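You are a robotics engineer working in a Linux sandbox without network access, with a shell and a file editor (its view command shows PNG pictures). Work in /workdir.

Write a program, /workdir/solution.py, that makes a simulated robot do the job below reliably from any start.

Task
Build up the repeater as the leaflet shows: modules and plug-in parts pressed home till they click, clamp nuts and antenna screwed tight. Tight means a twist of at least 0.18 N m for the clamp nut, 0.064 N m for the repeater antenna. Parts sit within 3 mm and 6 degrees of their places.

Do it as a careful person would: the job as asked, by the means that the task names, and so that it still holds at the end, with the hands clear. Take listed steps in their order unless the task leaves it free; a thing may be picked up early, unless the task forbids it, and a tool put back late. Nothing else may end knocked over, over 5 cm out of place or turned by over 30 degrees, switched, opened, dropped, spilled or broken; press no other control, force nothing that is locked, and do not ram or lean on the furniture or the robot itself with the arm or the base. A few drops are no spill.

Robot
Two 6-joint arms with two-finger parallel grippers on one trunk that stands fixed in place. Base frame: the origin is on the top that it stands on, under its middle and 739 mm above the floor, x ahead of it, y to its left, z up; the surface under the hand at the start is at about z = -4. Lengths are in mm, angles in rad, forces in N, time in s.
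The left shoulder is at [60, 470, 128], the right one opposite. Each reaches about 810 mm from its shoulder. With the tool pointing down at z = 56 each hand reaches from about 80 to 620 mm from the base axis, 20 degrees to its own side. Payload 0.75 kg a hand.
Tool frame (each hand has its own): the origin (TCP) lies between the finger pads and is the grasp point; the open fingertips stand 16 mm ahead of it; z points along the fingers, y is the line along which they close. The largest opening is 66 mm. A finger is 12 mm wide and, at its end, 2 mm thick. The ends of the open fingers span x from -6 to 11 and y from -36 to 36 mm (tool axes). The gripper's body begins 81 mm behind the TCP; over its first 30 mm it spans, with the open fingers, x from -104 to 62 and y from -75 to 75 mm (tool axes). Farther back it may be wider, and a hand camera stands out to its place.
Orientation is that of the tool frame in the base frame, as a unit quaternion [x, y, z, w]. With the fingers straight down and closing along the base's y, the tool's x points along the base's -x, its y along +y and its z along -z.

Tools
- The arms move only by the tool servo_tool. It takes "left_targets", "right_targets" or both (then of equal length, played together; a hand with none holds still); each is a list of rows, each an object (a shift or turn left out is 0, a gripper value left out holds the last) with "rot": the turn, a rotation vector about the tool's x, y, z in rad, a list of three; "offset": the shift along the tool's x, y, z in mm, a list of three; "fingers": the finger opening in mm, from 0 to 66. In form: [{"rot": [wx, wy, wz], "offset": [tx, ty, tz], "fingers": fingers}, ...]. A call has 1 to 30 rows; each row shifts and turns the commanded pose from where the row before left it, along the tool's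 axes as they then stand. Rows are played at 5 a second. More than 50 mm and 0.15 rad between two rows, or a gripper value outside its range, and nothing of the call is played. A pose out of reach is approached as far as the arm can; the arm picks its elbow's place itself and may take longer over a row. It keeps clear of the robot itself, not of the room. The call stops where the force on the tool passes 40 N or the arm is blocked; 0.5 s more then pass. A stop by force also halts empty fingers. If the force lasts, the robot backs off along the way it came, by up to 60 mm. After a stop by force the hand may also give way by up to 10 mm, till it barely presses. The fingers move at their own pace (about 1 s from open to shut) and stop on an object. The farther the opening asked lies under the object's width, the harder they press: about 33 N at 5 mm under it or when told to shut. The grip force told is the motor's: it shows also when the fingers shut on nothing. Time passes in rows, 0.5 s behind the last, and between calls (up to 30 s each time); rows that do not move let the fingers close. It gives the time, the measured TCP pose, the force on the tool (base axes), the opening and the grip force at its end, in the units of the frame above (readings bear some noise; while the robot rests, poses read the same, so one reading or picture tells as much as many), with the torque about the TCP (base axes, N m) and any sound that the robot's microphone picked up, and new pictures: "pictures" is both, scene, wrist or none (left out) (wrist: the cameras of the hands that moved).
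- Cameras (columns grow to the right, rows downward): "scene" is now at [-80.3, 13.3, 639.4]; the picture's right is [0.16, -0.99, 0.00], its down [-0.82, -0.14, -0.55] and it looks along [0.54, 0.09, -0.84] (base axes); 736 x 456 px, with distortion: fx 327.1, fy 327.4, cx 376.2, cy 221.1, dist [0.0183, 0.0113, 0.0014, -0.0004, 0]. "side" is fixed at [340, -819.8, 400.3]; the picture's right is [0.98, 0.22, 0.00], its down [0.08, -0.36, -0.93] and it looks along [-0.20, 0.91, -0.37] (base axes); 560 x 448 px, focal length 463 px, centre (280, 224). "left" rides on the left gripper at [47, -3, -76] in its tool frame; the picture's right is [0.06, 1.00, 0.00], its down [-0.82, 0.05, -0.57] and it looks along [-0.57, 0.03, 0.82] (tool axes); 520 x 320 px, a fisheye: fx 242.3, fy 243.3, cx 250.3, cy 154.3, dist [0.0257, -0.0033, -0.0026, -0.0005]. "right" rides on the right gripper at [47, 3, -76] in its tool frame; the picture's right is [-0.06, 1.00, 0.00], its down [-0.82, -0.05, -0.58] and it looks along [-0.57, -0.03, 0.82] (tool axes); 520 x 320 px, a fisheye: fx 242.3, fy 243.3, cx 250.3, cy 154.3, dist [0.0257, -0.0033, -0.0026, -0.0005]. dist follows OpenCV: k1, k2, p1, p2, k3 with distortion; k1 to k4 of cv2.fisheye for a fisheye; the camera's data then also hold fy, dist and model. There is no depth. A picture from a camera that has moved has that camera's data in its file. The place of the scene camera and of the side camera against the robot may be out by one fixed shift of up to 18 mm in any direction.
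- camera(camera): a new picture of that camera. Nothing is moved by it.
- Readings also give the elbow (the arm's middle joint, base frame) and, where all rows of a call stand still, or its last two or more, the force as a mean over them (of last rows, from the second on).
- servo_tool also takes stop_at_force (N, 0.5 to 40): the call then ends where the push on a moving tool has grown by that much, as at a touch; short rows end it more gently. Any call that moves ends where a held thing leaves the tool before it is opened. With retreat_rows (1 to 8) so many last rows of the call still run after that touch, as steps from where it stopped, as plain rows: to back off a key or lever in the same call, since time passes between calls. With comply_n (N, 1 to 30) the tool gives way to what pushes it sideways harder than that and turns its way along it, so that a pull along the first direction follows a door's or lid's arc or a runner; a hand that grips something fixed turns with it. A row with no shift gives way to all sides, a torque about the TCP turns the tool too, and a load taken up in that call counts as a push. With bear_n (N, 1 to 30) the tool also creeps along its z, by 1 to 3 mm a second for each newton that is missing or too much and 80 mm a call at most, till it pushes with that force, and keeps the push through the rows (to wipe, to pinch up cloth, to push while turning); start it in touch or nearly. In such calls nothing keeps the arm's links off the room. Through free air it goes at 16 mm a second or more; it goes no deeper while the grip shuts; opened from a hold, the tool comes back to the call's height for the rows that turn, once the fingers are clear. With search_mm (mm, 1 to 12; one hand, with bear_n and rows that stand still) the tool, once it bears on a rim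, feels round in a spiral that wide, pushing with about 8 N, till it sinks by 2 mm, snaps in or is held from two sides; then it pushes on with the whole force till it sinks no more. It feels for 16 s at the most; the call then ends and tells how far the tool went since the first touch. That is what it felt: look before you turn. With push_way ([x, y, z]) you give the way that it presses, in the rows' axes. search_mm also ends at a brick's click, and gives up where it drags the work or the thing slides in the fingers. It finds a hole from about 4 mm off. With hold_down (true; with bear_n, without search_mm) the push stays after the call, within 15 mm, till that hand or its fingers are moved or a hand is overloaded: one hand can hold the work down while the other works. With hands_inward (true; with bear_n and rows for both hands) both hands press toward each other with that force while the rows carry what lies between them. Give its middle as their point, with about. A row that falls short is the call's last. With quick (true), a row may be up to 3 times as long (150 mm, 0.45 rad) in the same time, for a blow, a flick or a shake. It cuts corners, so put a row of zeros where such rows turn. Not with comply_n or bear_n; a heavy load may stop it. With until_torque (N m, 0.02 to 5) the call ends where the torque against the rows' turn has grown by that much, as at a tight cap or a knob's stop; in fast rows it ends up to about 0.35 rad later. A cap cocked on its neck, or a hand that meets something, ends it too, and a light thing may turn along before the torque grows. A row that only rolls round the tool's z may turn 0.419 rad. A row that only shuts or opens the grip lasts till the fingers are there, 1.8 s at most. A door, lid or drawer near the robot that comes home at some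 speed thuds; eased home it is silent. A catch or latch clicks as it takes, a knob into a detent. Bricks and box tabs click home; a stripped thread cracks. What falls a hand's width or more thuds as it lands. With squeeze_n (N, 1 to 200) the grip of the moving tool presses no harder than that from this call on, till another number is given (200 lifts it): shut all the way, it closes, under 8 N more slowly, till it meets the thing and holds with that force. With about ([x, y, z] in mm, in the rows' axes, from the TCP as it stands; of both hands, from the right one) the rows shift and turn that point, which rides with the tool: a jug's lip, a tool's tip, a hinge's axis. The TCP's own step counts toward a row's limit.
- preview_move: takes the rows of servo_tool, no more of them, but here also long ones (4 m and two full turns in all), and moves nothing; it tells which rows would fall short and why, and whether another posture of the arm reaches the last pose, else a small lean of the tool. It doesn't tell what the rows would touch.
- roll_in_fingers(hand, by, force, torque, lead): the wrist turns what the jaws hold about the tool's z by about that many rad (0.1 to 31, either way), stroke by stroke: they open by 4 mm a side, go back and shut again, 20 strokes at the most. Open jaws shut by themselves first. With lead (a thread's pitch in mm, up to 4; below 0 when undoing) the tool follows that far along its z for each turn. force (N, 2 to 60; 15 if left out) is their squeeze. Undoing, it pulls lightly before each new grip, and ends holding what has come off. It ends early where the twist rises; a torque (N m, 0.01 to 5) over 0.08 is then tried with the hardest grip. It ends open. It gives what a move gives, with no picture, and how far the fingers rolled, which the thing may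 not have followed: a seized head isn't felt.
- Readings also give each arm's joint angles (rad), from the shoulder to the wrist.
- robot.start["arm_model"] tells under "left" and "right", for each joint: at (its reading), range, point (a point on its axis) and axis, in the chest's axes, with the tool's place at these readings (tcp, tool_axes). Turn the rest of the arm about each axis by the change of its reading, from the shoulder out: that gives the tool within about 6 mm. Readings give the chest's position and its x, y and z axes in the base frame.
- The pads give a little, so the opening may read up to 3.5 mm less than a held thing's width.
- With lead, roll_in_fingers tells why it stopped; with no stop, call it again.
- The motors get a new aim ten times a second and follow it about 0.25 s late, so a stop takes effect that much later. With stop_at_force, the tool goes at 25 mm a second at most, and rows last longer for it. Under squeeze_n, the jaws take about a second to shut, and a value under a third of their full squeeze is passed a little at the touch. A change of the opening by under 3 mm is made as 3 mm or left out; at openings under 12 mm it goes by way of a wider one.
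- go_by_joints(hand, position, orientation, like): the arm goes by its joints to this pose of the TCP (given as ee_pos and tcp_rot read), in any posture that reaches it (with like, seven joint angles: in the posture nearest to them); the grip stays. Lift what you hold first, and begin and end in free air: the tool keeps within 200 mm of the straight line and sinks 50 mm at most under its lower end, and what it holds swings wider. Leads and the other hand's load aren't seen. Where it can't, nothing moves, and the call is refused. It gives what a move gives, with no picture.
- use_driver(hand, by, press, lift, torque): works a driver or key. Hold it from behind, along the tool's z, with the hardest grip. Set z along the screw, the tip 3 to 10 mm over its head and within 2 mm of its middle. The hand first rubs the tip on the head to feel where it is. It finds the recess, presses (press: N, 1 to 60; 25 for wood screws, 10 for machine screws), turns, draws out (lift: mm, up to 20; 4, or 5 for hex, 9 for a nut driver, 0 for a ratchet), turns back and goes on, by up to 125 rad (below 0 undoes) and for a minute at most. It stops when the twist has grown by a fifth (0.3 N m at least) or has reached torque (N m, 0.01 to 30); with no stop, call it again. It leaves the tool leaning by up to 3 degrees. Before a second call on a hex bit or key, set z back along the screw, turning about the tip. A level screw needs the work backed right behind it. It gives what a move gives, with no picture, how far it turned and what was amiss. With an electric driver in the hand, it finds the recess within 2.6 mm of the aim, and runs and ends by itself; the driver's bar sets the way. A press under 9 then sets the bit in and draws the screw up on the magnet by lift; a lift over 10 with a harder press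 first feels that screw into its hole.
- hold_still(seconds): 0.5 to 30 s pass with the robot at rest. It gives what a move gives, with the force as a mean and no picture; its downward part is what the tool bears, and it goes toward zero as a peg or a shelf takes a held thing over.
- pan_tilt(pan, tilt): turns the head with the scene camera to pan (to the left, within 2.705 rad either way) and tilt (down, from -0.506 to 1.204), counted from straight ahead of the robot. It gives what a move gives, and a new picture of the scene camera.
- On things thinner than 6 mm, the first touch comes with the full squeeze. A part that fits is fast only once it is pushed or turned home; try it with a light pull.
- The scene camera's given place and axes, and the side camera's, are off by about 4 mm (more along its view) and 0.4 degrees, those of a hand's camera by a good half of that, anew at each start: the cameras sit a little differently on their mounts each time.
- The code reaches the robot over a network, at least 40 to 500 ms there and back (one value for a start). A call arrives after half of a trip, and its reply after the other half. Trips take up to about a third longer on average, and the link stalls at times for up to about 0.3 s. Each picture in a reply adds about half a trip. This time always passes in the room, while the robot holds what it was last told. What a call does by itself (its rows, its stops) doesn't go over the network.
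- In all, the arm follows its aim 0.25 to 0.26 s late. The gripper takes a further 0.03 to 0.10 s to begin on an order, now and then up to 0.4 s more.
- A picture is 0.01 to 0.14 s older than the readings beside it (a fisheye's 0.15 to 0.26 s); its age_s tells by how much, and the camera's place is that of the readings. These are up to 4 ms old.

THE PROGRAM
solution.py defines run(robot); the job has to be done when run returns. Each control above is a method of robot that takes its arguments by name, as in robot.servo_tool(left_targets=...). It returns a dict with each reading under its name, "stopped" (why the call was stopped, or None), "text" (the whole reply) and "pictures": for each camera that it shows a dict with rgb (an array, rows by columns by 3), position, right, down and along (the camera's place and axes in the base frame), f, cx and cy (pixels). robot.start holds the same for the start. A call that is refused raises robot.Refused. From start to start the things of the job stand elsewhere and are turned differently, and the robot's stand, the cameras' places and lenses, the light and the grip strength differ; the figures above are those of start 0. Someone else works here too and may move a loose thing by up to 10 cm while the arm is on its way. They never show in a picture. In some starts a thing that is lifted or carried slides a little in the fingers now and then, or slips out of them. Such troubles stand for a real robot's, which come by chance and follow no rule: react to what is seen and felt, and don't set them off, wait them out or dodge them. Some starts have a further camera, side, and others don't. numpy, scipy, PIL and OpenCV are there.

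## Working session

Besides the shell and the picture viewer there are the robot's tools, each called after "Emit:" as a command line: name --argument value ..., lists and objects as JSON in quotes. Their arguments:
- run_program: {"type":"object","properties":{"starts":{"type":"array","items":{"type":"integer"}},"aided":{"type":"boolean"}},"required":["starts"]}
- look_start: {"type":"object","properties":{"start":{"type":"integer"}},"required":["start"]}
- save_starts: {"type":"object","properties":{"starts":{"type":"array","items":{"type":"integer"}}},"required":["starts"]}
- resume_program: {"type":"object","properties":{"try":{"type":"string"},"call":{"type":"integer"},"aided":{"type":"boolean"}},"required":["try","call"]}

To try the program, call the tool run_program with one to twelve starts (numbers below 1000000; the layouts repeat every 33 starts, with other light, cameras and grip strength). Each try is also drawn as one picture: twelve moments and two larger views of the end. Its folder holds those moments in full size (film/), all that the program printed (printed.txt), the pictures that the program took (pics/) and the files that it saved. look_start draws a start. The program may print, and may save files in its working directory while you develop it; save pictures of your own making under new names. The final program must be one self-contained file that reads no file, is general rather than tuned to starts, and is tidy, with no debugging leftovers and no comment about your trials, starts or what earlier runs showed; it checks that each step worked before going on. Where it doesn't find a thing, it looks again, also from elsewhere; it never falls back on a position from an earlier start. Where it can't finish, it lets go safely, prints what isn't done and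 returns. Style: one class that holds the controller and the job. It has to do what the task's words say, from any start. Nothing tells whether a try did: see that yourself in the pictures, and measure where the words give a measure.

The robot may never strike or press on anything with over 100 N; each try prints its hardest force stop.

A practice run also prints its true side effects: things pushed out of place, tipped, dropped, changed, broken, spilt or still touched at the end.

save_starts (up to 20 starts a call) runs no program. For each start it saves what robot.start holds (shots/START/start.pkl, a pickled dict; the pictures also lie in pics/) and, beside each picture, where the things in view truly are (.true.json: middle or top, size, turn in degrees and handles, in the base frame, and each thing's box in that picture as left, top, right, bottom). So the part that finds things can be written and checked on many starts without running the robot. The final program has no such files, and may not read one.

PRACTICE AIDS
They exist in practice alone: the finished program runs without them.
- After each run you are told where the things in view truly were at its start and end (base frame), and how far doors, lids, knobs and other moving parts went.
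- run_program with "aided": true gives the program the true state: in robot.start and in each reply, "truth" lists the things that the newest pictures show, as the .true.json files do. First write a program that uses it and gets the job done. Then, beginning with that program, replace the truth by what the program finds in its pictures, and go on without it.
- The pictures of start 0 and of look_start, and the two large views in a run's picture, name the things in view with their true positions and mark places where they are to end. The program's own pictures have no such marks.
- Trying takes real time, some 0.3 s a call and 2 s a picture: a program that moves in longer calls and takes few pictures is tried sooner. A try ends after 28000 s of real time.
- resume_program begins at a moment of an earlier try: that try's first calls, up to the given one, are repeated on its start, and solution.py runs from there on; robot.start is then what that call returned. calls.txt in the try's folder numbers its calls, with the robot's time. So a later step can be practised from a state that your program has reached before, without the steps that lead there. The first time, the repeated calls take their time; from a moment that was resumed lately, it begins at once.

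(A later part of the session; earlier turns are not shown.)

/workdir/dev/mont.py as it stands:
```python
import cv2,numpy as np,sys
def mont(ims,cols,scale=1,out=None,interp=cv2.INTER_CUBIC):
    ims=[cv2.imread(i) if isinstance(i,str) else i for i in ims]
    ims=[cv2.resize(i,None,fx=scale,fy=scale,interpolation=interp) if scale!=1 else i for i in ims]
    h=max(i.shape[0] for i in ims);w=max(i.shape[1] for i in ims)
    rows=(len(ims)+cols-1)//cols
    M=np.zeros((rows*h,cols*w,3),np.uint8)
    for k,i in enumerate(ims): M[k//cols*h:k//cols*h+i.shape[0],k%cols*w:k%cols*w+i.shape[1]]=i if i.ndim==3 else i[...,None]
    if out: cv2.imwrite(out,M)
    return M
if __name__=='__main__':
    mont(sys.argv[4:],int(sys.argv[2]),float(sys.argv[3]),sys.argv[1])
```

```bash
cd /workdir && cat src/p8_handle.py src/p9_job.py
```

```text
    # ------------------------------------------------------------ handling

    def check_grip(self, hand):
        """Finds in the last picture how the held part sits in the fingers."""
        part, tool = self.held, self.tool(hand)
        view = make_view(self.reading["pictures"][hand])
        view.pose, view.leniency = tool @ nudged(self.mounts[hand], self.state[MOUNTS[hand]]), 0.5
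        result, slid = find_grip(view, part, tool, self.old_grip, self.grip_share)
        if result.share < 0.4 or self.opening(hand) < 3:
            raise RuntimeError("it is not seen in the fingers")
        part.pose, self.grip, self.grip_share = result.pose, inverse(tool) @ result.pose, result.share
        if slid:
            self.old_grip = self.grip

    def pick(self, part, move):
        """Takes the part up. Grasps like this one count as a little worse from now on, so that a new attempt differs."""
        hand, grasps = move.hand, part.grasps
        alike = (grasps.poses[:, :3, 2] @ (part.twins @ move.grasp)[:, :3, 2].T).max(1) > 0.96
        grasps.costs = grasps.costs + 0.6 * (alike & (grasps.widths == move.width))
        self.travel(hand, joints_for(hand, part.pose @ move.grasp @ shift(z=-STANDOFF)), fingers=OPEN, pictures="wrist")
        view = self.last_view(hand)
        view.leniency = 0.4
        result = refit([view], part, part.pose, RESTING * 1.5, self.hiders(part))
        if result.found[0] < 0.5 * result.sought[0] - 3:
            raise RuntimeError("it is not where it was")
        if result.share > 0.5 and result.sought[0] > 10:
            part.pose = result.pose
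        goal = part.pose @ move.grasp
        self.glide(hand, goal @ shift(z=-STANDOFF + 8), 3, fingers=min(move.width + PICK_GAPE, OPEN))
        self.trim(hand)
        self.glide(hand, goal, 6, 2)
        self.settle(hand)
        self.fingers(hand, 0)
        if abs(self.opening(hand) - move.width + 1) > 4:
            raise RuntimeError("the fingers did not close on it")
        self.held, self.grip, self.grip_share = part, inverse(self.tool(hand)) @ part.pose, 0.72
        self.grip[1, 3] -= place(self.grip, move.grasp[:3, 3])[1]
        self.grip = self.old_grip = self.grip @ inverse(move.twin)
        self.glide(hand, shift(z=part.lift) @ goal, 8, 2, pictures="wrist")
        self.check_grip(hand)

    def let_go(self, hand, gape):
        """Opens the fingers by the gape and draws them back."""
        self.relax(hand, 1.0)
        part, self.held = self.held, None
        part.pose = self.tool(hand) @ self.grip
        self.fingers(hand, min(self.opening(hand) + gape + 1, OPEN))

    def put(self, part, hand, pose):
        self.travel(hand, joints_for(hand, shift(z=25) @ pose @ inverse(self.grip)), pictures="wrist")
        self.check_grip(hand)
        goal = pose @ inverse(self.grip)
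        self.glide(hand, shift(z=7) @ goal, 6)
        self.trim(hand)
        self.glide(hand, shift(z=-1.5) @ goal, 3)
        self.let_go(hand, PICK_GAPE)
        part.pose = pose
        self.glide(hand, goal @ shift(z=-STANDOFF), 8)

    def lay_down(self, part, hand):
        """Sets the held part on the table, as low as its grip allows."""
        rests = turn("y", np.pi + np.arange(-75, 76, 3) * DEG) @ self.grip
        rests[:, :3, 3] -= place(rests, part.middle)
        rests[:, 2, 3] -= place(rests, part.balls[:, :3])[..., 2].min(1)
        stops = self.stops_for(part, rests)
        joints = joints_for(hand, np.array([stops, shift(z=40) @ stops, stops @ inverse(self.grip) @ shift(z=-STANDOFF) @ self.grip])
                            @ inverse(self.grip))
        cost = (20 * place(stops, part.middle)[:, 2] / part.size.max() + 0.01 * rows_for(joints[0] - self.joints(hand))
                + 20 * np.maximum(0.2 - joint_room(joints).min(0), 0))
        order, bodies = np.argsort(cost), self.bodies(part)
        for batch in np.array_split(order, len(order) // 100 + 1):
            good = batch[self.room_at(hand, joints[0, batch], min(self.opening(hand) + PICK_GAPE, OPEN), bodies) > -0.5]
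            if len(good):
                return self.put(part, hand, stops[good[0]])
        raise RuntimeError("there is no room to set it down")

    def drag(self, part):
        """Drags a part that can't be gripped into the open, with the shut fingertips on its top."""
        touch = self.plan_drag(part)
        hand, end, push = touch.hand, shift(*touch.way) @ touch.pose, 15 if part.size.max() > 100 else 6
        self.travel(hand, joints_for(hand, shift(z=30) @ touch.pose), fingers=0)
        self.glide(hand, shift(z=3) @ touch.pose, 3)
        self.glide(hand, touch.pose, 2, 3, push=push)
        self.glide(hand, end, 4, 2, push=push)
        part.pose = shift(*(touch.way + self.lag(hand)[:3])[:2]) @ part.pose
        self.glide(hand, shift(z=30) @ end, 8)

    def find_seat(self, part, hand):
        """The held part's seat, as the last picture shows it from where the hand is reckoned to be."""
        view = self.last_view(hand)
        self.register(view)
        seat = self.camera_of(view, self.state) @ inverse(view.pose) @ self.chassis() @ part.seat
        self.check_grip(hand)
        hosts = [host for host in self.parts[:4] if host.seated and part.kind in PLUGS
                 and abs(host.seat[0, 3] - part.seat[0, 3]) < 30]
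        if hosts:
            spread = [0.8, 0.8, 0.4, 0.003, 0.003, 0.006]
            found = [refit([view], host, seat @ inverse(part.seat) @ host.seat, spread, self.hiders(host)).pose
                     @ inverse(host.seat) @ part.seat for host in hosts]
            seat = nudged(seat, np.mean([difference(pose, seat) for pose in found], 0))
        return seat

    def miss(self, hand, seat):
        """Where the held part is, from its seat."""
        return step_of(inverse(seat) @ self.tool(hand) @ self.grip)

    def hover(self, part, hand):
        """Brings the held part over its seat, and gives that."""
        seat = self.chassis() @ part.seat
        self.travel(hand, joints_for(hand, shift(z=part.lift) @ seat @ inverse(self.grip)), pictures="wrist")
        seat = self.find_seat(part, hand)
        self.glide(hand, shift(z=part.depth + 11) @ seat @ inverse(self.grip), 8, 2, pictures="wrist")
        self.trim(hand)
        return self.find_seat(part, hand)

    def check_hold(self, part, hand, seat):
        """Makes sure that the part, as it sits in the fingers now, is held well and lets the hand get to its seat."""
        tool = seat @ shift(z=part.proud) @ inverse(self.grip)
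        room = clearance(balls_at(tool, np.r_[HAND_BALLS, finger_balls(self.opening(hand))]), self.bodies())
        pad = np.r_[place(inverse(self.grip), FINGER_TIP - 2 * EZ), 0]
        if room < -2.5 or joint_room(joints_for(hand, tool)) < -0.05 or clearance(pad[None], [(part.model, np.eye(4))]) > 0:
            raise RuntimeError("it has slid too far in the fingers")

    def insert(self, part, hand):
        """Lowers the held part into its seat. Where it lands on the rim, the next likeliest place is tried."""
        seat, rim, dip = self.hover(part, hand), part.depth, 2 if part.kind in TORQUES else 6
        offsets = np.stack(np.mgrid[-7:7.1:0.25, -7:7.1:0.25], -1)
        chances = (3 + norm(offsets) ** 2 / 2 + 1.2 * (offsets @ self.grip[1, :2]) ** 2) ** -2
        for _ in range(14):
            self.check_hold(part, hand, seat)
            aim = offsets.reshape(-1, 2)[ndimage.gaussian_filter(chances, 3).argmax()]
            self.glide(hand, seat @ shift(*aim, rim + 4) @ inverse(self.grip), 2)
            self.glide(hand, seat @ shift(*aim, rim - dip + 3) @ inverse(self.grip), 1.2)
            self.glide(hand, seat @ shift(*aim, rim - dip) @ inverse(self.grip), 1, 2,
                       push=7 if part.kind in PLUGS else 1, pictures="wrist")
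            seat = self.find_seat(part, hand)
            miss = self.miss(hand, seat)
            height = miss[2] + abs(miss[[4, 3]]) @ part.size[:2] / 2
            if part.kind in TORQUES:
                entered = norm(miss[:2]) < 1.5
            else:
                entered = height < max(rim - 3.2, part.proud + 2.3) and norm(miss[:2]) < 5
            if entered or self.clicked:
                break
            rim = np.clip(height, rim, part.depth + (0 if part.kind == "module" else 3))
            chances *= 1 - 0.85 * np.exp(-(norm(offsets - miss[:2]) / 1.1) ** 4)
            chances *= 1 - 0.3 * np.exp(-norm(offsets - aim) ** 2)
            self.relax(hand)
            self.glide(hand, shift(z=8) @ self.tool(hand), 3)
        else:
            raise RuntimeError("it does not go in")
        if part.kind in PLUGS:
            self.push_home(hand, shift(z=-miss[2]) @ self.tool(hand), 13, 28)
        else:
            self.glide(hand, seat @ shift(*miss[:2], part.proud) @ inverse(self.grip), 1.5, 2,
                       push=6 if part.kind == "module" else 2)
            if self.lag(hand)[2] > 7:
                raise RuntimeError("it does not go in")
        self.let_go(hand, SEAT_GAPE + 1)
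        self.check_seat(part, hand)

    def push_home(self, hand, pose, push, most):
        """Pushes down toward a tool pose, harder whenever it stalls, till there is a click; gives the height left."""
        height = (self.tool(hand) - pose)[2, 3]
        while not self.clicked and height > -4 and push < 50 and norm(self.reading[f"{hand}_contact_force"]) < most:
            self.glide(hand, shift(z=max(height - 2, 0)) @ pose, 2, 3, push=push)
            height, before = (self.tool(hand) - pose)[2, 3], height
            push += 5 if before - height < 1.5 else 2
        return height

    def check_seat(self, part, hand):
        """Draws the open hand back, and looks whether the part stands in its seat."""
        self.glide(hand, self.tool(hand) @ shift(z=-STANDOFF), 6, 2, pictures="wrist")
        view = self.last_view(hand)
        view.leniency = 0.5
        self.register(view)
        sway = 1.5 + part.tilt * 6
        result = refit([view], part, part.pose, np.array([sway, sway, 3, part.tilt / 2, part.tilt / 2, 0.02]), self.hiders(part), 3)
        part.pose = result.pose
        if not self.clicked and not (result.share > 0.45 and self.in_seat(part)):
            raise RuntimeError("it does not stand in its seat")

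    def in_seat(self, part):
        """Whether the part stands in its seat, if not yet home."""
        pose = max(inverse(self.chassis() @ part.seat) @ part.pose @ part.twins, key=lambda pose: pose[0, 0])
        foot, turned = place(pose, (part.top - part.size[2]) * EZ), step_of(pose)[3:]
        return norm(foot[:2]) < 4.5 and -5 < pose[2, 3] < part.proud + 5 and norm(turned[:2]) < part.tilt and abs(turned[2]) < 0.25

    def press(self, part):
        """Presses a part that stands in its seat home with the shut fingertips."""
        seat = self.chassis() @ part.seat
        touch = self.plan_touch(part, seat, place(seat, min(part.top, 60) * EZ))
        if touch is None:
            raise RuntimeError("no hand can press it")
        self.travel(touch.hand, joints_for(touch.hand, shift(z=30) @ touch.pose), fingers=0)
        self.glide(touch.hand, shift(z=part.proud + 1) @ touch.pose, 3)
        height = self.push_home(touch.hand, touch.pose, 6, 32)
        self.glide(touch.hand, shift(z=30) @ touch.pose, 8)
        if not self.clicked and not -4 < height < 1:
            raise RuntimeError("it does not click")

    def roll(self, hand, angle, **options):
        """Turns the tool about its own axis."""
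        count = int(abs(angle) / 0.41) + 1
        self.aims[hand], self.goals[hand] = self.aims[hand] @ turn("z", angle), self.goals[hand] + (0, 0, 0, 0, 0, angle)
        self.command("servo_tool", **{f"{hand}_targets": [{"rot": [0, 0, angle / count]}] * count}, **options)

    def stroke(self, part, hand, pose, angle, push=0.0, **options):
        """Grips a part at a tool pose, turns it and goes back open; gives whether its twist ended the turn."""
        self.relax(hand, goal=joints_for(hand, pose))
        self.fingers(hand, 0)
        if abs(self.opening(hand) - part.grasps.widths[0]) > 3:
            raise RuntimeError("the fingers did not close on it")
        if push:
            self.relax(hand, push, self.goals[hand])
        self.roll(hand, angle, **options)
        stop = self.reading["stopped"]
        if push and not stop:
            self.relax(hand, goal=self.goals[hand])
        self.fingers(hand, part.size[0] + PICK_GAPE)
        if stop and "torque" not in stop:
            raise RuntimeError(stop)
        if stop:
            self.take_aim(hand)
        self.roll(hand, joints_for(hand, pose)[5] - self.goals[hand][5])
        return bool(stop)

    def screw(self, part):
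        """Runs a part down its thread and tightens it."""
        hold = shift(z=max(part.top - 24, 3.5) + FINGER_TIP[2]) @ turn("y", np.pi)
        seat, torque = self.chassis() @ part.seat, TORQUES[part.kind]
        hand = max(HANDS, key=lambda hand: joints_for(hand, seat @ hold)[2])
        seat = seat @ turn("z", joints_for(hand, seat @ hold)[5] + STROKE / 2)
        part.pose = seat @ shift(z=np.clip((part.pose - seat)[2, 3], 0, part.proud))
        self.travel(hand, joints_for(hand, part.pose @ hold @ shift(z=-STANDOFF)), fingers=part.size[0] + PICK_GAPE)
        self.glide(hand, part.pose @ hold, 6)
        for count in range(14):
            grasp = part.pose @ hold @ shift(-part.size[0] / 10)
            if (self.stroke(part, hand, part.pose @ hold, STROKE, 3.0 * (count == 0), until_torque=0.6 * torque)
                    and any(self.stroke(part, hand, grasp, 1.0, until_torque=1.05 * torque) for _ in range(4))):
                break
            part.pose[2, 3] = max(part.pose[2, 3] - PITCH * STROKE / (2 * np.pi), seat[2, 3])
        else:
            raise RuntimeError("it does not get tight")
        # A stop turns the hand back a little, so the last strokes go on till the pads slip.
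        for _ in range(3):
            self.stroke(part, hand, grasp, 0.6)
        self.check_seat(part, hand)
        if (part.pose - seat)[2, 3] > 4:
            raise RuntimeError("it is tight before it is down")


    # ------------------------------------------------------------ the whole job

    def back_off(self):
        """After a mishap: frees the busy hand, and sets down what it holds."""
        hand, part = self.busy, self.held
        if hand is None:
            return
        self.relax(hand)
        if part and self.opening(hand) < 3:
            part.pose, self.held = self.tool(hand) @ self.grip, None
            middle = place(part.pose, part.middle)
            part.pose[:3, 3] += on_top(middle[None], self.supports())[0] + 10 * EZ - middle
        elif part and self.clicked:
            self.let_go(hand, 0)
        close = self.room_at(hand, self.joints(hand), self.opening(hand), self.bodies()) < 10
        if self.held:
            if close:
                self.glide(hand, shift(z=part.lift - 10) @ self.tool(hand), 6)
            self.lay_down(part, hand)
        elif close:
            self.fingers(hand, min(self.opening(hand) + 4, OPEN))
            self.glide(hand, self.tool(hand) @ shift(z=-STANDOFF), 6)

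    def uncover(self, part):
        """Sets loose parts that lie on this one aside; gives whether there were any."""
        middle, moved = place(part.pose, part.middle), False

        def lies_on(other):
            return (other is not part and other.pose is not None and not other.seated
                    and place(other.pose, other.middle)[2] > middle[2] + 2 and floats(other, shift(z=3) @ other.pose, self.supports())
                    and clearance(balls_at(other.pose, other.balls), [(part.model, part.pose)]) < 6)

        for other in filter(lies_on, self.parts):
            move = self.plan(other, aside=True) if self.inspect(other, []) and lies_on(other) else None
            if move:
                self.pick(other, move)
                self.put(other, move.hand, move.stop)
                moved = True
        return moved

    def fetch(self, part):
        """Takes the part up so that it can be seated, if need be by way of the table; gives the hand."""
        for _ in range(7):
            move = self.plan(part)
            if move is None:
                self.drag(part)
                self.locate(part)
                continue
            self.pick(part, move)
            if move.stop is None:
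                return move.hand
            self.put(part, move.hand, move.stop)
        raise RuntimeError("no grasp leads to its place")

    def fit_part(self, part):
        """One attempt to take a part from wherever it is to its seat and to make it fast."""
        if part.pose is not None:
            self.uncover(part)
        self.locate(part)
        if self.uncover(part):
            self.locate(part)
        if not self.in_seat(part):
            self.insert(part, self.fetch(part))
        if part.kind in TORQUES:
            self.screw(part)
        elif part.kind != "bar" and not self.clicked:
            self.press(part)

    def install(self, part):
        """Fits a part, trying again after mishaps; gives the last trouble if it is not done."""
        self.clicked, trouble = False, None
        for _ in range(ATTEMPTS):
            try:
                if trouble:
                    self.back_off()
                if not self.clicked:
                    self.fit_part(part)
                part.pose, part.seated = self.chassis() @ part.seat, True
                return None
            except (RuntimeError, self.robot.Refused) as error:
                trouble = str(error)
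                self.mishap(part, trouble)
        return trouble

    def mishap(self, part, trouble):
        print(f"{part.name}: {trouble}")
```

```bash
cd /workdir && cat dev/spy.py dev/x1.py dev/bench.py dev/lg.sh dev/cr.py dev/why.py dev/sum.py dev/ov.py dev/ed.py; ls runs | tail -20; df -h . | tail -1
```

```text
# ---- dev instrumentation
exec(open('/workdir/dev/tools.py').read())
SPY=Record(job=None,n=0,f=None,ctx='')
def say(*a): SPY.job.robot.say(*[np.round(x,1) if isinstance(x,np.ndarray) and x.size>2 else x for x in a])
def keep(tag,**k):
    if SPY.f is None:SPY.f=open('spy.pkl','wb');os.makedirs('ov',exist_ok=True)
    j=SPY.job;pickle.dump((tag,j.robot.n,dict(k,parts=[(p.pose,p.seated) for p in j.parts],state=j.state)),SPY.f);SPY.f.flush()
def overlay(tag,sights):
    os.makedirs('ov',exist_ok=True);cv2.imwrite(f'ov/{SPY.job.robot.n:04d}_{tag.replace(" ","_")}.jpg',draw(sights,2,text=f'{os.getcwd().split("start")[-1]}#{SPY.job.robot.n} {tag}'),[1,80])
def B(p,T=None): return place(inverse(SPY.job.bench()),place(p.pose if T is None else T,p.middle)).round()
def _wrap():
    global refit,recognise,fit,find_grip
    r0,c0,f0,h0=refit,recognise,fit,find_grip
    D=lambda part,a,b:step_of(inverse(a@shift(*part.middle))@b@shift(*part.middle))*U
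    def fit(*a,**k):
        r=f0(*a,**k);SPY.fit=r;return r
    def refit(views,part,pose,spread,hiders=(),tries=2):
        r=r0(views,part,pose,spread,hiders,tries);who=sys._getframe(1).f_code.co_name;view=views[-1]
        if who not in('<genexpr>','<listcomp>','best_of','recognise','find_grip','check_neighbours','find_seat'):
            say(f' {who} {r.share:.2f}/{r.sought.sum():.0f}',D(part,pose,r.pose) if who=='pick' else step_of(inverse(SPY.job.chassis()@part.seat)@r.pose)*U)
            overlay(who,[sight_of(view,part.model,r.pose,hiders=hiders)]);keep(who,view=slim(view),name=part.name,pose=pose,out=r.pose,spread=spread)
        elif who=='find_seat' and r.share<.7:say(f' host {r.share:.2f}/{r.sought.sum():.0f}',D(part,pose,r.pose))
        elif who=='check_neighbours' and r.share<.55 and r.sought[0]>20:say(f' neighbour {part.name} {r.share:.2f}/{r.sought.sum():.0f}')
        return r
    def find_grip(view,part,tool,grip,expected):
        r,sl=h0(view,part,tool,grip,expected);d=D(part,tool@grip,r.pose);say(f' {"SLID" if sl else "grip"} {r.share:.2f}/{r.sought.sum():.0f}',d)
        overlay('grip',[sight_of(view,part.model,r.pose)]);keep('grip',view=slim(view),name=part.name,tool=tool,grip=grip,expected=expected,out=r.pose);return r,sl
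    def recognise(views,part,feet,reach,hiders=(),guesses=()):
        r=c0(views,part,feet,reach,hiders,guesses);view=views[-1]
        if sys._getframe(1).f_code.co_name=='inspect':
            say(f' inspect {part.name} {view.hand} {r.belief:.2f}',r.sure,B(part,r.pose),r.pose[2,:3],r.shares.round(2).tolist());overlay('rec',[sight_of(view,part.model,r.pose,hiders=hiders)])
            keep('rec',view=slim(view),looks=len(views),name=part.name,feet=feet,reach=reach,out=r.pose,guesses=guesses)
        else:SPY.tried.setdefault(part.name,[]).append(r)
        return r
    J=RepeaterJob;g0=J.register
    def register(s,view,*a,**k):
        p=view.pose;ok=g0(s,view,*a,**k);r=SPY.fit
        say(' register',ok if r.sought.sum()>70 else 'True-few',r.shares.round(2).tolist(),r.sought.round().tolist(),difference(view.pose,p)*U,s.state[28:]*[1,1,57.3]);return ok
    J.register=register
    s0=J.search
    def search(s,parts,views):
        SPY.tried={};keep('search',views=[slim(v) for v in views],name=[p.name for p in parts],a=[p.ruled_out for p in parts]);old=[p.pose for p in parts];s0(s,parts,views)
        for p,o in zip(parts,old):
            if len(parts)==1 or o is None or p.pose is None or norm(B(p)-B(p,o))>15:say(' found' if len(parts)>1 else 'SEARCH',p.name,None if p.pose is None else B(p),' '.join(f'{r.belief:.2f}'[1:]+'*'*(r.pose is p.pose) for r in SPY.tried.get(p.name,[])))
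    J.search=search
    p0=J.plan
    def plan(s,part,*a,**k):
        snapshot(s);m=p0(s,part,*a,**k)
        if m is None:return say('NOPLAN',part.name)
        tl=lambda T:np.degrees(np.arccos(-T[2,2]))*np.sign(T[2,0]+1e-6);end=s.chassis()@part.seat@m.twin if m.stop is None else m.stop
        say(f'PLAN {part.name} {m.hand} w{m.width:.0f} c{m.cost:.1f} g{part.grasps.costs[m.index]:.1f} {tl(part.pose@m.grasp):.0f}>{tl(end@m.grasp):.0f}','seat' if m.stop is None else B(part,m.stop));return m
    J.plan=plan
    def tell(name):
        f=getattr(J,name)
        def g(s,*a,**k):
            say('CALL',name);r=f(s,*a,**k)
            if name=='plan_drag':say(' way',r.hand,r.way,r.pose[2,:3])
            return r
        setattr(J,name,g)
    for name in('plan_drag','lay_down','survey'):tell(name)
    f1=J.fingers
    def fingers(s,hand,w,**k):
        T=s.tool(hand);f1(s,hand,w,**k)
        if sys._getframe(1).f_code.co_name!='stroke':say(f' fingers {w:.0f} ->',s.opening(hand),'off',difference(T,tool_at(hand,s.goals[hand]))[:3],'moved',difference(s.tool(hand),T)[:3],s.reading[hand+'_grasp_force'])
    J.fingers=fingers
    m0=J.miss
    def miss(s,hand,seat):
        m=m0(s,hand,seat);say('miss',m*U,F(s,hand));return m
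    J.miss=miss
    l0=J.glide
    def glide(s,hand,pose,*a,**k):
        l0(s,hand,pose,*a,**k);f=sys._getframe(1)
        if f.f_code.co_name=='push_home':say(' push' if s.held else ' press',hand,k['push'],difference(s.tool(hand),f.f_locals['pose'])[:3],F(s,hand))
        if f.f_code.co_name=='drag':say(' drag',s.lag(hand)[:3],F(s,hand))
    J.glide=glide
    t0=J.settle
    def settle(s,hand):
        if norm(s.lag(hand)[:3])>2.5:say(' settle',s.lag(hand)[:3],F(s,hand))
        t0(s,hand)
    J.settle=settle
    i0=J.install
    def install(s,part):
        snapshot(s);say('BEGIN',part.name);r=i0(s,part);say('DONE' if r is None else 'GAVE UP',part.name);return r
    J.install=install
    def mishap(s,part,t):
        t=t.split('): ')[-1][:42];say('MISHAP',t);print(f'#{s.robot.n}',part.name,t)
    J.mishap=mishap
    k0=J.stroke
    def stroke(s,part,hand,pose,angle,*a,**k):
        r=k0(s,part,hand,pose,angle,*a,**k);say(f' stroke {angle} {k.get("until_torque",0):.2f}',r,SPY.roll[-2]);return r
    J.stroke=stroke;k1=J.roll;SPY.roll=[]
    def roll(s,hand,angle,**k):
        q=s.joints(hand)[5];g=tool_at(hand,s.goals[hand]);k1(s,hand,angle,**k);SPY.roll.append(f'{s.joints(hand)[5]-q:.2f} {difference(s.tool(hand),g)[:3].round(1)} {F(s,hand)} {s.reading[hand+"_wrist_torque"][2]} {s.opening(hand)} {s.reading[hand+"_grasp_force"]}')
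    J.roll=roll
_wrap()
def F(j,h): return np.array(j.reading.get(h+'_mean force') or j.reading[h+'_contact_force'])
def snapshot(j):
    d={k:v for k,v in vars(j).items() if k not in('robot','reading','parts','held','views')};d['parts']=[{k:v for k,v in vars(p).items() if k in('pose','seated')} for p in j.parts]
    d['held']=[p is j.held for p in j.parts];os.makedirs('snap',exist_ok=True);pickle.dump(d,open(f'snap/{j.robot.n}.pkl','wb'))
def run(robot):
    robot=Rec(robot);j=SPY.job=RepeaterJob(robot)
    if RESUME:restore(j,RESUME)
    else:j.find_mounts();j.take_stock()
    for p in j.parts:
        try:
            if not p.seated and j.install(p):
                print('GAVE UP',p.name);j.back_off()
                if p.kind in('module','bar'):break
        except Exception:say('CRASH',traceback.format_exc());print('CRASH',p.name,traceback.format_exc()[-300:]);break
    j.park()
RESUME=None
def run(robot):
    robot=Rec(robot);j=SPY.job=RepeaterJob(robot)
    if RESUME:restore(j,RESUME)
    else:j.find_mounts();j.search(j.parts,j.survey())
    for p in j.parts:
        if not p.seated and j.install(p):
            print('GAVE UP',p.name);j.back_off()
            if p.kind in('module','bar'):break
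    j.park()
RESUME=None
from harness import *
import re,glob
def job_of(d):
    j=RepeaterJob(Record(start=None));j.state=d['state']
    for p,(T,s) in zip(j.parts,d['parts']):p.pose,p.seated=T,s
    return j
def truths(run):
    f=f'/tmp/tr_{run}.pkl'
    if not os.path.exists(f):pickle.dump([r.get('truth') for _,_,r in readlog(run) if 'refused' not in r],open(f,'wb'))
    return pickle.load(open(f,'rb'))
def true_at(TR,n,name,back=1):
    w=name.split();out={}
    for T in TR[max(n+1-back,0):n+1]:
        for t in T or []:
            if w[-1] in t['name'] and (w[0] in t['name'] or w[-1]=='fuse'):out[tuple(t['centre'])]=t
    return list(out.values())
def runs(pat):return sorted(os.path.basename(f) for p in pat.split(',') for f in glob.glob(f'/workdir/runs/{p}*'))
def job_at(run,n=None):
    ns=sorted(int(os.path.basename(f)[:-4]) for f in glob.glob(f'/workdir/runs/{run}/snap/*'));n=ns[-1] if n is None else max(k for k in ns if k<=n)
    j=RepeaterJob(Record(start=[r for _,_,r in readlog(run) if 'refused' not in r][n]));restore(j,f'{run}/snap/{n}.pkl');return j
def named(j,name):return [p for p in j.parts if name in p.name][0]
#!/bin/bash
# lg.sh RUN FROM TO [exclude-regex]
awk -F'[# ]' -v a=$2 -v b=$3 '$2>=a && $2<=b' /workdir/runs/$1/dbg.txt | grep -v -E "${4:-SNAP|register True}" | sed 's/  */ /g;s/\[ /[/g;s/ \]/]/g' | cut -c1-${W:-140}
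# cr.py cols size mm RUN:regex:from:to[:tags] : crops round the fitted part in logged views ("+" after mm draws the fit)
from bench import *
ims=[];size=int(sys.argv[2]);dr=sys.argv[3].endswith('+');mm=float(sys.argv[3].rstrip('+'))
for a in sys.argv[4:]:
    run,pat,lo,hi,*tags=a.split(':');run=runs('*'+run)[-1] if '_' not in run else run
    for tag,n,d in readspy(run):
        if tag!='search' and int(lo)<=n<=int(hi) and re.search(pat,d['name']) and (not tags or tag in tags[0]):
            j=job_of(d);p=named(j,d['name']);v=fat(d['view']);c=place(d['out'],p.middle);h=mm/2*242/norm(v.pose[:3,3]-c);sc=size/2/h
            px=pixels_of(v,c[None])[0];M=np.array([[sc,0,size/2-sc*px[0]],[0,sc,size/2-sc*px[1]]])
            im=cv2.warpAffine(v.rgb,M,(size,size),flags=cv2.INTER_CUBIC);im=(255*(np.clip(im[...,::-1],0,255)/255)**.65).astype(np.uint8).copy()
            if dr:
                l=outline(sight_of(v,p.model,d['out'],hiders=() if tag=='grip' else j.hiders(p)))
                if len(l.pixels):
                    g,cl=find_edges(v,l,np.full(len(l.pixels),2.5))
                    for q,gg,cc in zip(l.pixels@M[:,:2].T+M[:,2],g,cl):cv2.circle(im,(int(q[0]*4),int(q[1]*4)),4,(0,255,0) if cc>.5 and abs(gg)<1.2 else (0,255,255) if cc>.5 else (0,0,255),-1,cv2.LINE_AA,2)
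            t=f'{run[9:]}#{n} {tag}';cv2.putText(im,t,(2,10),0,.38,(0,0,0),2);cv2.putText(im,t,(2,10),0,.38,(0,255,255),1);ims.append(im)
mont(ims,int(sys.argv[1]),1,'/workdir/v/a.png');print(len(ims))
# why.py RUN[:n] name ... : why no grasp
from bench import *
for a in sys.argv[1:]:
    run,name,*n=a.split(':');j=job_at(runs('*'+run)[-1] if '_' not in run else run,int(n[0]) if n else None);p=named(j,name)
    if not n:
        for o in j.parts:
            if o is p:break
            o.pose,o.seated=j.chassis()@o.seat,True
    names=['table','tray','room','kit','chassis','leaflet','stand']+[o.name for o in j.parts if o.pose is not None and o is not p];bodies=j.bodies(p)
    T=(p.pose@p.twins[:,None]@p.grasps.poses).reshape(-1,4,4);W=np.tile(p.grasps.widths,len(p.twins));ok=T[:,2,2]<-.3;T,W=T[ok],W[ok];rows=[]
    print(a,(inverse(j.bench())@p.pose)[:3].round(1).tolist())
    for h in HANDS:
        q=joints_for(h,np.array([T,T@shift(z=-STANDOFF),shift(z=p.lift)@T]));sl=joint_room(q).min(0)
        for k in np.flatnonzero(sl>-.1):
            fb=balls_at(T[k],finger_balls(W[k]+12))
            if fb[:,2].min()<j.bench()[2,3]:continue
            hr=[clearance(balls_at(T[k],HAND_BALLS),[b]) for b in bodies];fr=[clearance(fb,[b]) for b in bodies[1:]];f6=clearance(balls_at(T[k],finger_balls(W[k]+6)),bodies[1:])
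            rows.append((min(min(hr)-3,min(fr),100*sl[k]),f'  {h} w{W[k]:.0f} lean {np.degrees(np.arccos(-T[k,2,2])):.0f} slack {sl[k]:.2f} hand {min(hr):.1f} {names[np.argmin(hr)]} fingers {min(fr):.1f}/{f6:.1f} {names[1+np.argmin(fr)]}'))
    for _,s in sorted(rows)[::-1][:3]:print(s)
# sum.py regex RUN... : per part summary
import sys,re
for run in sys.argv[2:]:
    cur=None
    for l in open(f'/workdir/runs/{run}/dbg.txt'):
        m=re.match(r'#(\d+) (\d+) (.*)',l)
        if not m:continue
        n,t,s=int(m[1]),int(m[2]),m[3].strip();nums=lambda:[float(x) for x in re.findall(r'-?\d+\.?\d*',s)]
        if s.startswith('BEGIN'):cur=[f'{run[9:]}#{n} {s[6:]}:'];t0=t;name=s[6:]
        elif cur is None:continue
        elif s.startswith('PLAN'):cur.append('P'+re.search(r' (l|r)(eft|ight) w',s)[1]+re.search(r'w\d+',s)[0]+re.search(r' -?\d+>-?\d+',s)[0])
        elif s.startswith('miss'):v=nums();cur.append(f'({v[0]:.1f},{v[1]:.1f} h{v[2]:.1f} f{v[8]:.0f})')
        elif s.startswith('SLID'):v=nums();cur.append(f'SLID{sum(x*x for x in v[2:5])**.5:.0f}/{sum(x*x for x in v[5:8])**.5:.0f}')
        elif s.startswith(('press','push')):v=nums();cur.append(f'{"pH"[s[1]=="u"]}{v[0]:.0f}:{v[3]:.0f}')
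        elif s.startswith(('CALL','NOPLAN','SEARCH')):cur.append(s.split()[s[0]=='C'])
        elif s.startswith('settle'):v=nums();cur.append(f'set{v[2]:.0f}')
        elif s.startswith('inspect'):cur.append(f'i{nums()[0]*100:.0f}')
        elif 'heard' in s:cur.append('<'+re.search(r'heard: *(\w+)',s)[1]+'>')
        elif s.startswith('MISHAP'):cur.append('!'+s[7:][-38:])
        elif s.startswith('stroke'):v=nums();cur.append(f's{v[1]:.2f}{"T" if "True" in s else "F"}'.replace('0.','.') if v[1] else '')
        elif s.startswith(('DONE','GAVE')):
            if re.search(sys.argv[1],name):print(' '.join(filter(None,cur)),f'{t-t0}s',s[:4]*(s[0]=='G'))
            cur=None
# ov.py cols scale RUN:prefix[,prefix..] ... -> v/a.png
import sys,glob,cv2;sys.path.insert(0,'/workdir/dev')
from mont import mont
fs=[]
for a in sys.argv[3:]:
    r,ps=a.split(':')
    for p in ps.split(','):
        n,_,t=p.partition('_');fs+=sorted(glob.glob(f'/workdir/runs/{r}/ov/{int(n):04d}_{t}*'))
mont(fs,int(sys.argv[1]),float(sys.argv[2]),'/workdir/v/a.png',cv2.INTER_AREA);print(len(fs))
def sub(f,a,b,n=1):
    f='/workdir/'+f if '/' in f else __import__('glob').glob(f'/workdir/src/{f}_*.py')[0]
    t=open(f).read();assert t.count(a)>=1,('missing',a[:60]);assert n==0 or t.count(a)==n,(t.count(a),a[:60]);open(f,'w').write(t.replace(a,b))
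def swap(f,name,new):
    """replace def name (function or method) by new text"""
    import re
    f='/workdir/'+f if '/' in f else __import__('glob').glob(f'/workdir/src/{f}_*.py')[0]
    L=open(f).read().split('\n');i=[k for k,l in enumerate(L) if re.match(rf'(    )?def {name}\(',l)];assert len(i)==1,(name,i);i=i[0]
    ind=len(L[i])-len(L[i].lstrip());k=i+1
    while k<len(L) and (not L[k].strip() or len(L[k])-len(L[k].lstrip())>ind):k+=1
    while not L[k-1].strip():k-=1
    new=new.strip('\n').split('\n') if new.strip() else []
    if not new:
        while k<len(L)-1 and not L[k].strip():k+=1
    open(f,'w').write('\n'.join(L[:i]+new+L[k:]))
018_start136
018_start137
018_start138
018_start139
018_start140
018_start142
018_start143
018_start157
018_start160
019_start165
019_start167
019_start177
020_start100
020_start136
020_start137
020_start139
020_start140
020_start142
020_start157
020_start160
/dev/vda        252G  5.5G   76G   7% /
```

```bash
cd /workdir && echo 'RESUME=None' > dev/x1.py && cat dev/tools.py | head -80; cat dev/build.py dev/harness.py; W=170 dev/lg.sh 020_start136 300 335; echo; W=170 dev/lg.sh 020_start100 140 190
```

```text
# dev helpers; needs the names of the solution in the same namespace
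import pickle,json,time,sys,os,traceback
sys.path.insert(0,'/workdir/dev')
from mont import mont
np.set_printoptions(precision=2,suppress=True,linewidth=200)
U=np.array([1,1,1,57.3,57.3,57.3])
def loadpic(path):
    d=json.load(open(path.replace('.png','.json'))); d['rgb']=cv2.imread(path)[...,::-1].copy(); return d
def draw(sights,sc=2,crop=None,gamma=.75,text=None):
    v=sights[0].view;im=(255*(np.clip(v.rgb[...,::-1],0,255)/255)**gamma).astype(np.uint8)
    im=cv2.resize(im,None,fx=sc,fy=sc,interpolation=cv2.INTER_CUBIC);allp=[]
    for s in sights:
        l=outline(s)
        if not len(l.pixels):continue
        g,c=find_edges(v,l,np.full(len(l.pixels),2.5));allp.append(l.pixels)
        for p,gg,cc in zip(l.pixels,g,c):
            q=((p+.5)*sc-.5)*4
            cv2.circle(im,(int(q[0]),int(q[1])),4,(0,255,0) if cc>.5 and abs(gg)<1.2 else (0,255,255) if cc>.5 else (0,0,255),-1,cv2.LINE_AA,2)
    if crop:
        c=(allp[0].mean(0)*sc).astype(int) if allp else np.array(im.shape[1::-1])//2
        w,h=(crop,crop) if np.isscalar(crop) else crop
        x=int(np.clip(c[0]-w//2,0,max(im.shape[1]-w,0)));y=int(np.clip(c[1]-h//2,0,max(im.shape[0]-h,0)));im=im[y:y+h,x:x+w].copy()
    if text: cv2.putText(im,text,(4,14),0,.45,(0,0,0),3);cv2.putText(im,text,(4,14),0,.45,(255,255,255),1)
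    return im
def truth(s):
    return json.load(open(f'/workdir/shots/{s}/pics/000_scene.true.json'))['things']
class Rec:
    """logs every call and reply (pictures as png bytes)"""
    def __init__(s,robot):
        s.r=robot;s.start=robot.start;s.Refused=robot.Refused;s.f=open('log.pkl','wb');s.n=0;s.last=robot.start;s.put('start',{},robot.start)
        s.out=open('dbg.txt','w');s.truth=robot.start.get('truth')
    def say(s,*a):
        print(f"#{s.n} {s.last['time_s']:.0f}",*a,file=s.out,flush=True)
    def put(s,name,kw,r):
        r=dict(r);r['pictures']={c:dict(p,rgb=cv2.imencode('.png',np.asarray(p['rgb'],np.uint8))[1]) for c,p in (r.get('pictures') or {}).items()}
        pickle.dump((name,kw,r),s.f);s.f.flush()
    def __getattr__(s,name):
        def f(**kw):
            try:r=getattr(s.r,name)(**kw)
            except s.r.Refused as e:
                s.say('REFUSED',name,e);s.put(name,kw,{'refused':str(e)});raise
            s.n+=1;s.last=r if 'time_s' in r else s.last;s.put(name,kw,r)
            if r.get('pictures'):s.truth=r.get('truth')
            ex=[l for l in r['text'].split('\n') if l.strip() and not l.startswith(('time_s','left_','right_','chest','head pan','left joints allow','right joints allow','stops so far'))]
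            if ex or r['stopped']:s.say(f"   {name}:",str(r['stopped'])[:60],'|',' / '.join(ex)[:500])
            return r
        return f
def readlog(run):
    f=open(f'/workdir/runs/{run}/log.pkl','rb');L=[]
    while True:
        try:n,kw,r=pickle.load(f)
        except EOFError:return L
        L.append((n,kw,r))
def pic(r,c):
    return dict(r['pictures'][c],rgb=cv2.imdecode(r['pictures'][c]['rgb'],1))
def slim(v):
    return dict(vars(v),rgb=cv2.imencode('.png',np.clip(v.rgb+.5,0,255).astype(np.uint8))[1],clear=cv2.imencode('.png',v.clear.astype(np.uint8))[1],slopes={})
def fat(d):
    v=Record(**{'leniency':.5 if d.get('lenient') else .3,**d})
    if v.rgb.ndim<3:v.rgb=cv2.imdecode(v.rgb,1);v.clear=cv2.imdecode(v.clear,0)>0
    v.clear=v.clear.copy();v.rgb=v.rgb.astype(np.float32);v.slopes={};return balanced(v) if vars(v).pop('soft',1) is None else v
def readspy(run):
    f=open(f'/workdir/runs/{run}/spy.pkl','rb');L=[]
    while True:
        try:L.append(pickle.load(f))
        except EOFError:return L
def restore(j,path):
    d=pickle.load(open('/workdir/runs/'+path,'rb'))
    for p,q,h in zip(j.parts,d.pop('parts'),d.pop('held')):
        vars(p).update(q)
        if h:j.held=p
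    vars(j).update(d)
# build.py [tail.py]: writes solution.py = src/* (+ a dev tail)
import glob,sys
def text(): return ''.join(open(f).read() for f in sorted(glob.glob('/workdir/src/p*.py')))
if __name__=='__main__':
    t=text()
    for f in sys.argv[1:]: t+='\n\n'+open(f).read()
    compile(t,'solution.py','exec');open('/workdir/solution.py','w').write(t);print(len(t.split('\n')),'lines')
import os,sys
os.environ.setdefault('OPENBLAS_NUM_THREADS','1');sys.path.insert(0,'/workdir/dev')
import build
_f=f'/tmp/built_{os.getpid()%7}.py';open(_f,'w').write(build.text())
exec(compile(build.text(),_f,'exec'))
exec(compile(open('/workdir/dev/tools.py').read(),'/workdir/dev/tools.py','exec'))
#303 907 pick 0.90/44 [-0.2 -0.1 -0.5 0. -0.1 -1.3]
#306 914 fingers 0 -> 24.8 off [0.9 0.2 1.2] moved [-0.5 0.2 -0.] 27.0
#307 916 grip 0.84/58 [0. -0.3 -0.7 -0. 0.2 -0.]
#309 928 grip 0.76/58 [0.2 -0.7 -0.8 -0. -0. 0.]
#310 930 grip 0.70/58 [0.3 -0.8 -1.2 0. -0. 0.]
#313 936 grip 0.76/58 [0.2 -0.9 -2.7 0.6 0.1 -0.]
#313 936 miss [-0.1 -0.6 5.8 0.5 -0. -0.] [1.5 3. 14.6]
#316 941 fingers 30 -> 29.8 off [0.1 0.2 -0.] moved [-0. 0.4 -2.] 0.0
#317 944 check_seat 0.84/47 [-0.4 -0.1 7. 0.4 0.3 0.1]
#317 944 MISHAP out of reach
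#319 949 inspect right clamp nut right 0.92 False [116. 46. 96.] [0. 0. 1.] [0.92]
#319 949 MISHAP out of reach
#321 952 inspect right clamp nut right 0.93 False [116. 46. 96.] [-0. 0. 1.] [0.93]
#321 952 MISHAP out of reach
#323 955 inspect right clamp nut right 0.91 False [116. 46. 96.] [0. -0. 1.] [0.91]
#323 955 MISHAP out of reach
#325 959 inspect right clamp nut right 0.92 False [116. 46. 96.] [0. 0. 1.] [0.92]
#325 959 MISHAP out of reach
#325 959 GAVE UP right clamp nut
#326 960 BEGIN orange link
#327 963 inspect orange link right 0.89 True [356. 177. 5.] [0. -1. -0.] [0.89]
#327 963 neighbour teal crystal 0.00/45
#327 963 SEARCH teal crystal None .00
#327 963 PLAN orange link right w44 c6.0 g0.3 0>0 [20. -160. 6.]
#328 967 pick 0.90/96 [-3.1 -0.3 4.2 -0.3 -0.6 -0.]
#331 974 fingers 0 -> 42.8 off [-0.6 0.6 0.6] moved [0.1 0.3 -0.] 27.4
#332 976 grip 0.83/109 [0. 0.1 -3.4 -0.8 -0.1 0.3]
#333 982 SLID 0.86/109 [0.2 -0.9 -3.9 -1.2 -0.2 0.2]

#140 457 grip 0.73/140 [-0.2 -1. 0.5 -0.2 -0.5 -0.8]
#140 457 miss [-0.3 0.5 18.1 -0.2 -0.2 0.2] [0. -1.5 3.4]
#143 463 fingers 37 -> 36.8 off [-0.1 0. -0.2] moved [0. 0. 0.] 0.1
#144 466 check_seat 0.85/145 [0.1 0.7 10.9 0.3 -0. -0.3]
#147 475 press left 6 [0.6 -0.7 9.9] [3.4 -2.6 11.4]
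#148 476 press left 11 [1. -0.6 9.4] [1.1 -2. 13.8]
#149 478 press left 16 [0.3 -0.1 4.2] [0.1 -1. 15.5]
#150 480 servo_tool: None | heard: snap
#150 480 press left 18 [-0.3 0.3 0.9] [-4.4 5.5 20.9]
#151 482 DONE control module
#151 482 BEGIN transmitter module
#152 487 inspect transmitter module left 0.99 False [-285. -86. 16.] [1. 0. -0.] [0.99]
#153 494 inspect transmitter module left 0.96 False [-286. -85. 16.] [1. 0. -0.] [0.98, 0.94]
#155 505 servo_tool: None | left hand out of reach, approached as far as the arm can: row 19 (row 19: the arm would meet the robot's body; short by 3.0 mm and 0.052 rad)
#156 506 MISHAP out of reach
#158 509 fingers 66 -> 66.1 off [0. 0. 0.] moved [0. 0. 0.] 0.0
#160 517 inspect transmitter module left 0.99 False [-286. -86. 17.] [-1. -0. -0.] [0.99]
#161 524 inspect transmitter module left 0.96 False [-286. -85. 16.] [1. 0. -0.] [0.98, 0.95]
#162 529 servo_tool: None | left hand out of reach, approached as far as the arm can: row 14 (row 14: the arm would meet the robot's body; short by 3.0 mm and 0.07 rad)
#163 530 servo_tool: None | left hand out of reach, approached as far as the arm can: row 1 (row 1: the arm would meet the robot's body; short by 1.0 mm and 0.052 rad)
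#164 531 MISHAP out of reach
#166 534 fingers 66 -> 66.1 off [0. 0. 0.] moved [0. 0. 0.] 0.0
#168 540 inspect transmitter module left 0.99 False [-285. -85. 17.] [1. 0. -0.] [0.99]
#169 546 inspect transmitter module left 0.95 False [-286. -85. 16.] [1. 0. -0.] [0.99, 0.93]
#170 551 servo_tool: None | left hand out of reach, approached as far as the arm can: row 13 (row 13: the arm would meet the robot's body; short by 3.0 mm and 0.087 rad)
#171 552 servo_tool: None | left hand out of reach, approached as far as the arm can: row 2 (row 2: the arm would meet the robot's body; short by 2.0 mm and 0.087 rad)
#172 553 MISHAP out of reach
#174 556 fingers 66 -> 66.1 off [0. 0. 0.] moved [0. 0. 0.] 0.1
#176 562 inspect transmitter module left 0.98 False [-285. -85. 17.] [1. 0. -0.] [0.98]
#177 569 inspect transmitter module left 0.95 False [-286. -85. 16.] [1. 0. -0.] [0.99, 0.93]
#178 574 servo_tool: None | left hand out of reach, approached as far as the arm can: row 17 (row 17: the arm would meet the robot's body; short by 2.0 mm and 0.07 rad)
#179 579 inspect transmitter module left 0.97 True [-285. -86. 16.] [1. 0. -0.] [0.99, 0.93, 0.98]
#179 579 PLAN transmitter module left w60 c5.9 g0.3 -50>40 [-320. 140. 60.]
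#179 579 MISHAP no free way for the arm
#180 582 servo_tool: None | left hand out of reach, approached as far as the arm can: row 1 (row 1: the arm would meet the robot's body; short by 6.0 mm and 0.07 rad)
#181 583 fingers 66 -> 66.1 off [0. 0. 0.] moved [0. 0. 0.] 0.0
#183 590 inspect transmitter module left 0.98 False [-286. -86. 17.] [-1. -0. -0.] [0.98]
#184 598 register False [0.06, 0.0, 0.68, 0.1, 0.41] [0.0, 0.0, 49.0, 16.0, 16.0] [0. 0. 0. 0. 0. 0.] [-1.2 0.1 -0.1]
#184 598 inspect transmitter module left 0.96 False [-287. -84. 16.] [1. 0. -0.] [0.98, 0.95]
#185 603 servo_tool: None | left hand out of reach, approached as far as the arm can: row 17 (row 17: the arm would meet the robot's body; short by 3.0 mm and 0.052 rad)
#186 604 servo_tool: None | left hand out of reach, approached as far as the arm can: row 1 (row 1: the arm would meet the robot's body; short by 1.0 mm and 0.052 rad)
#187 606 MISHAP out of reach
#187 606 GAVE UP transmitter module
#189 608 fingers 66 -> 66.1 off [0. -0. 0.] moved [0. 0. 0.] 0.1
```

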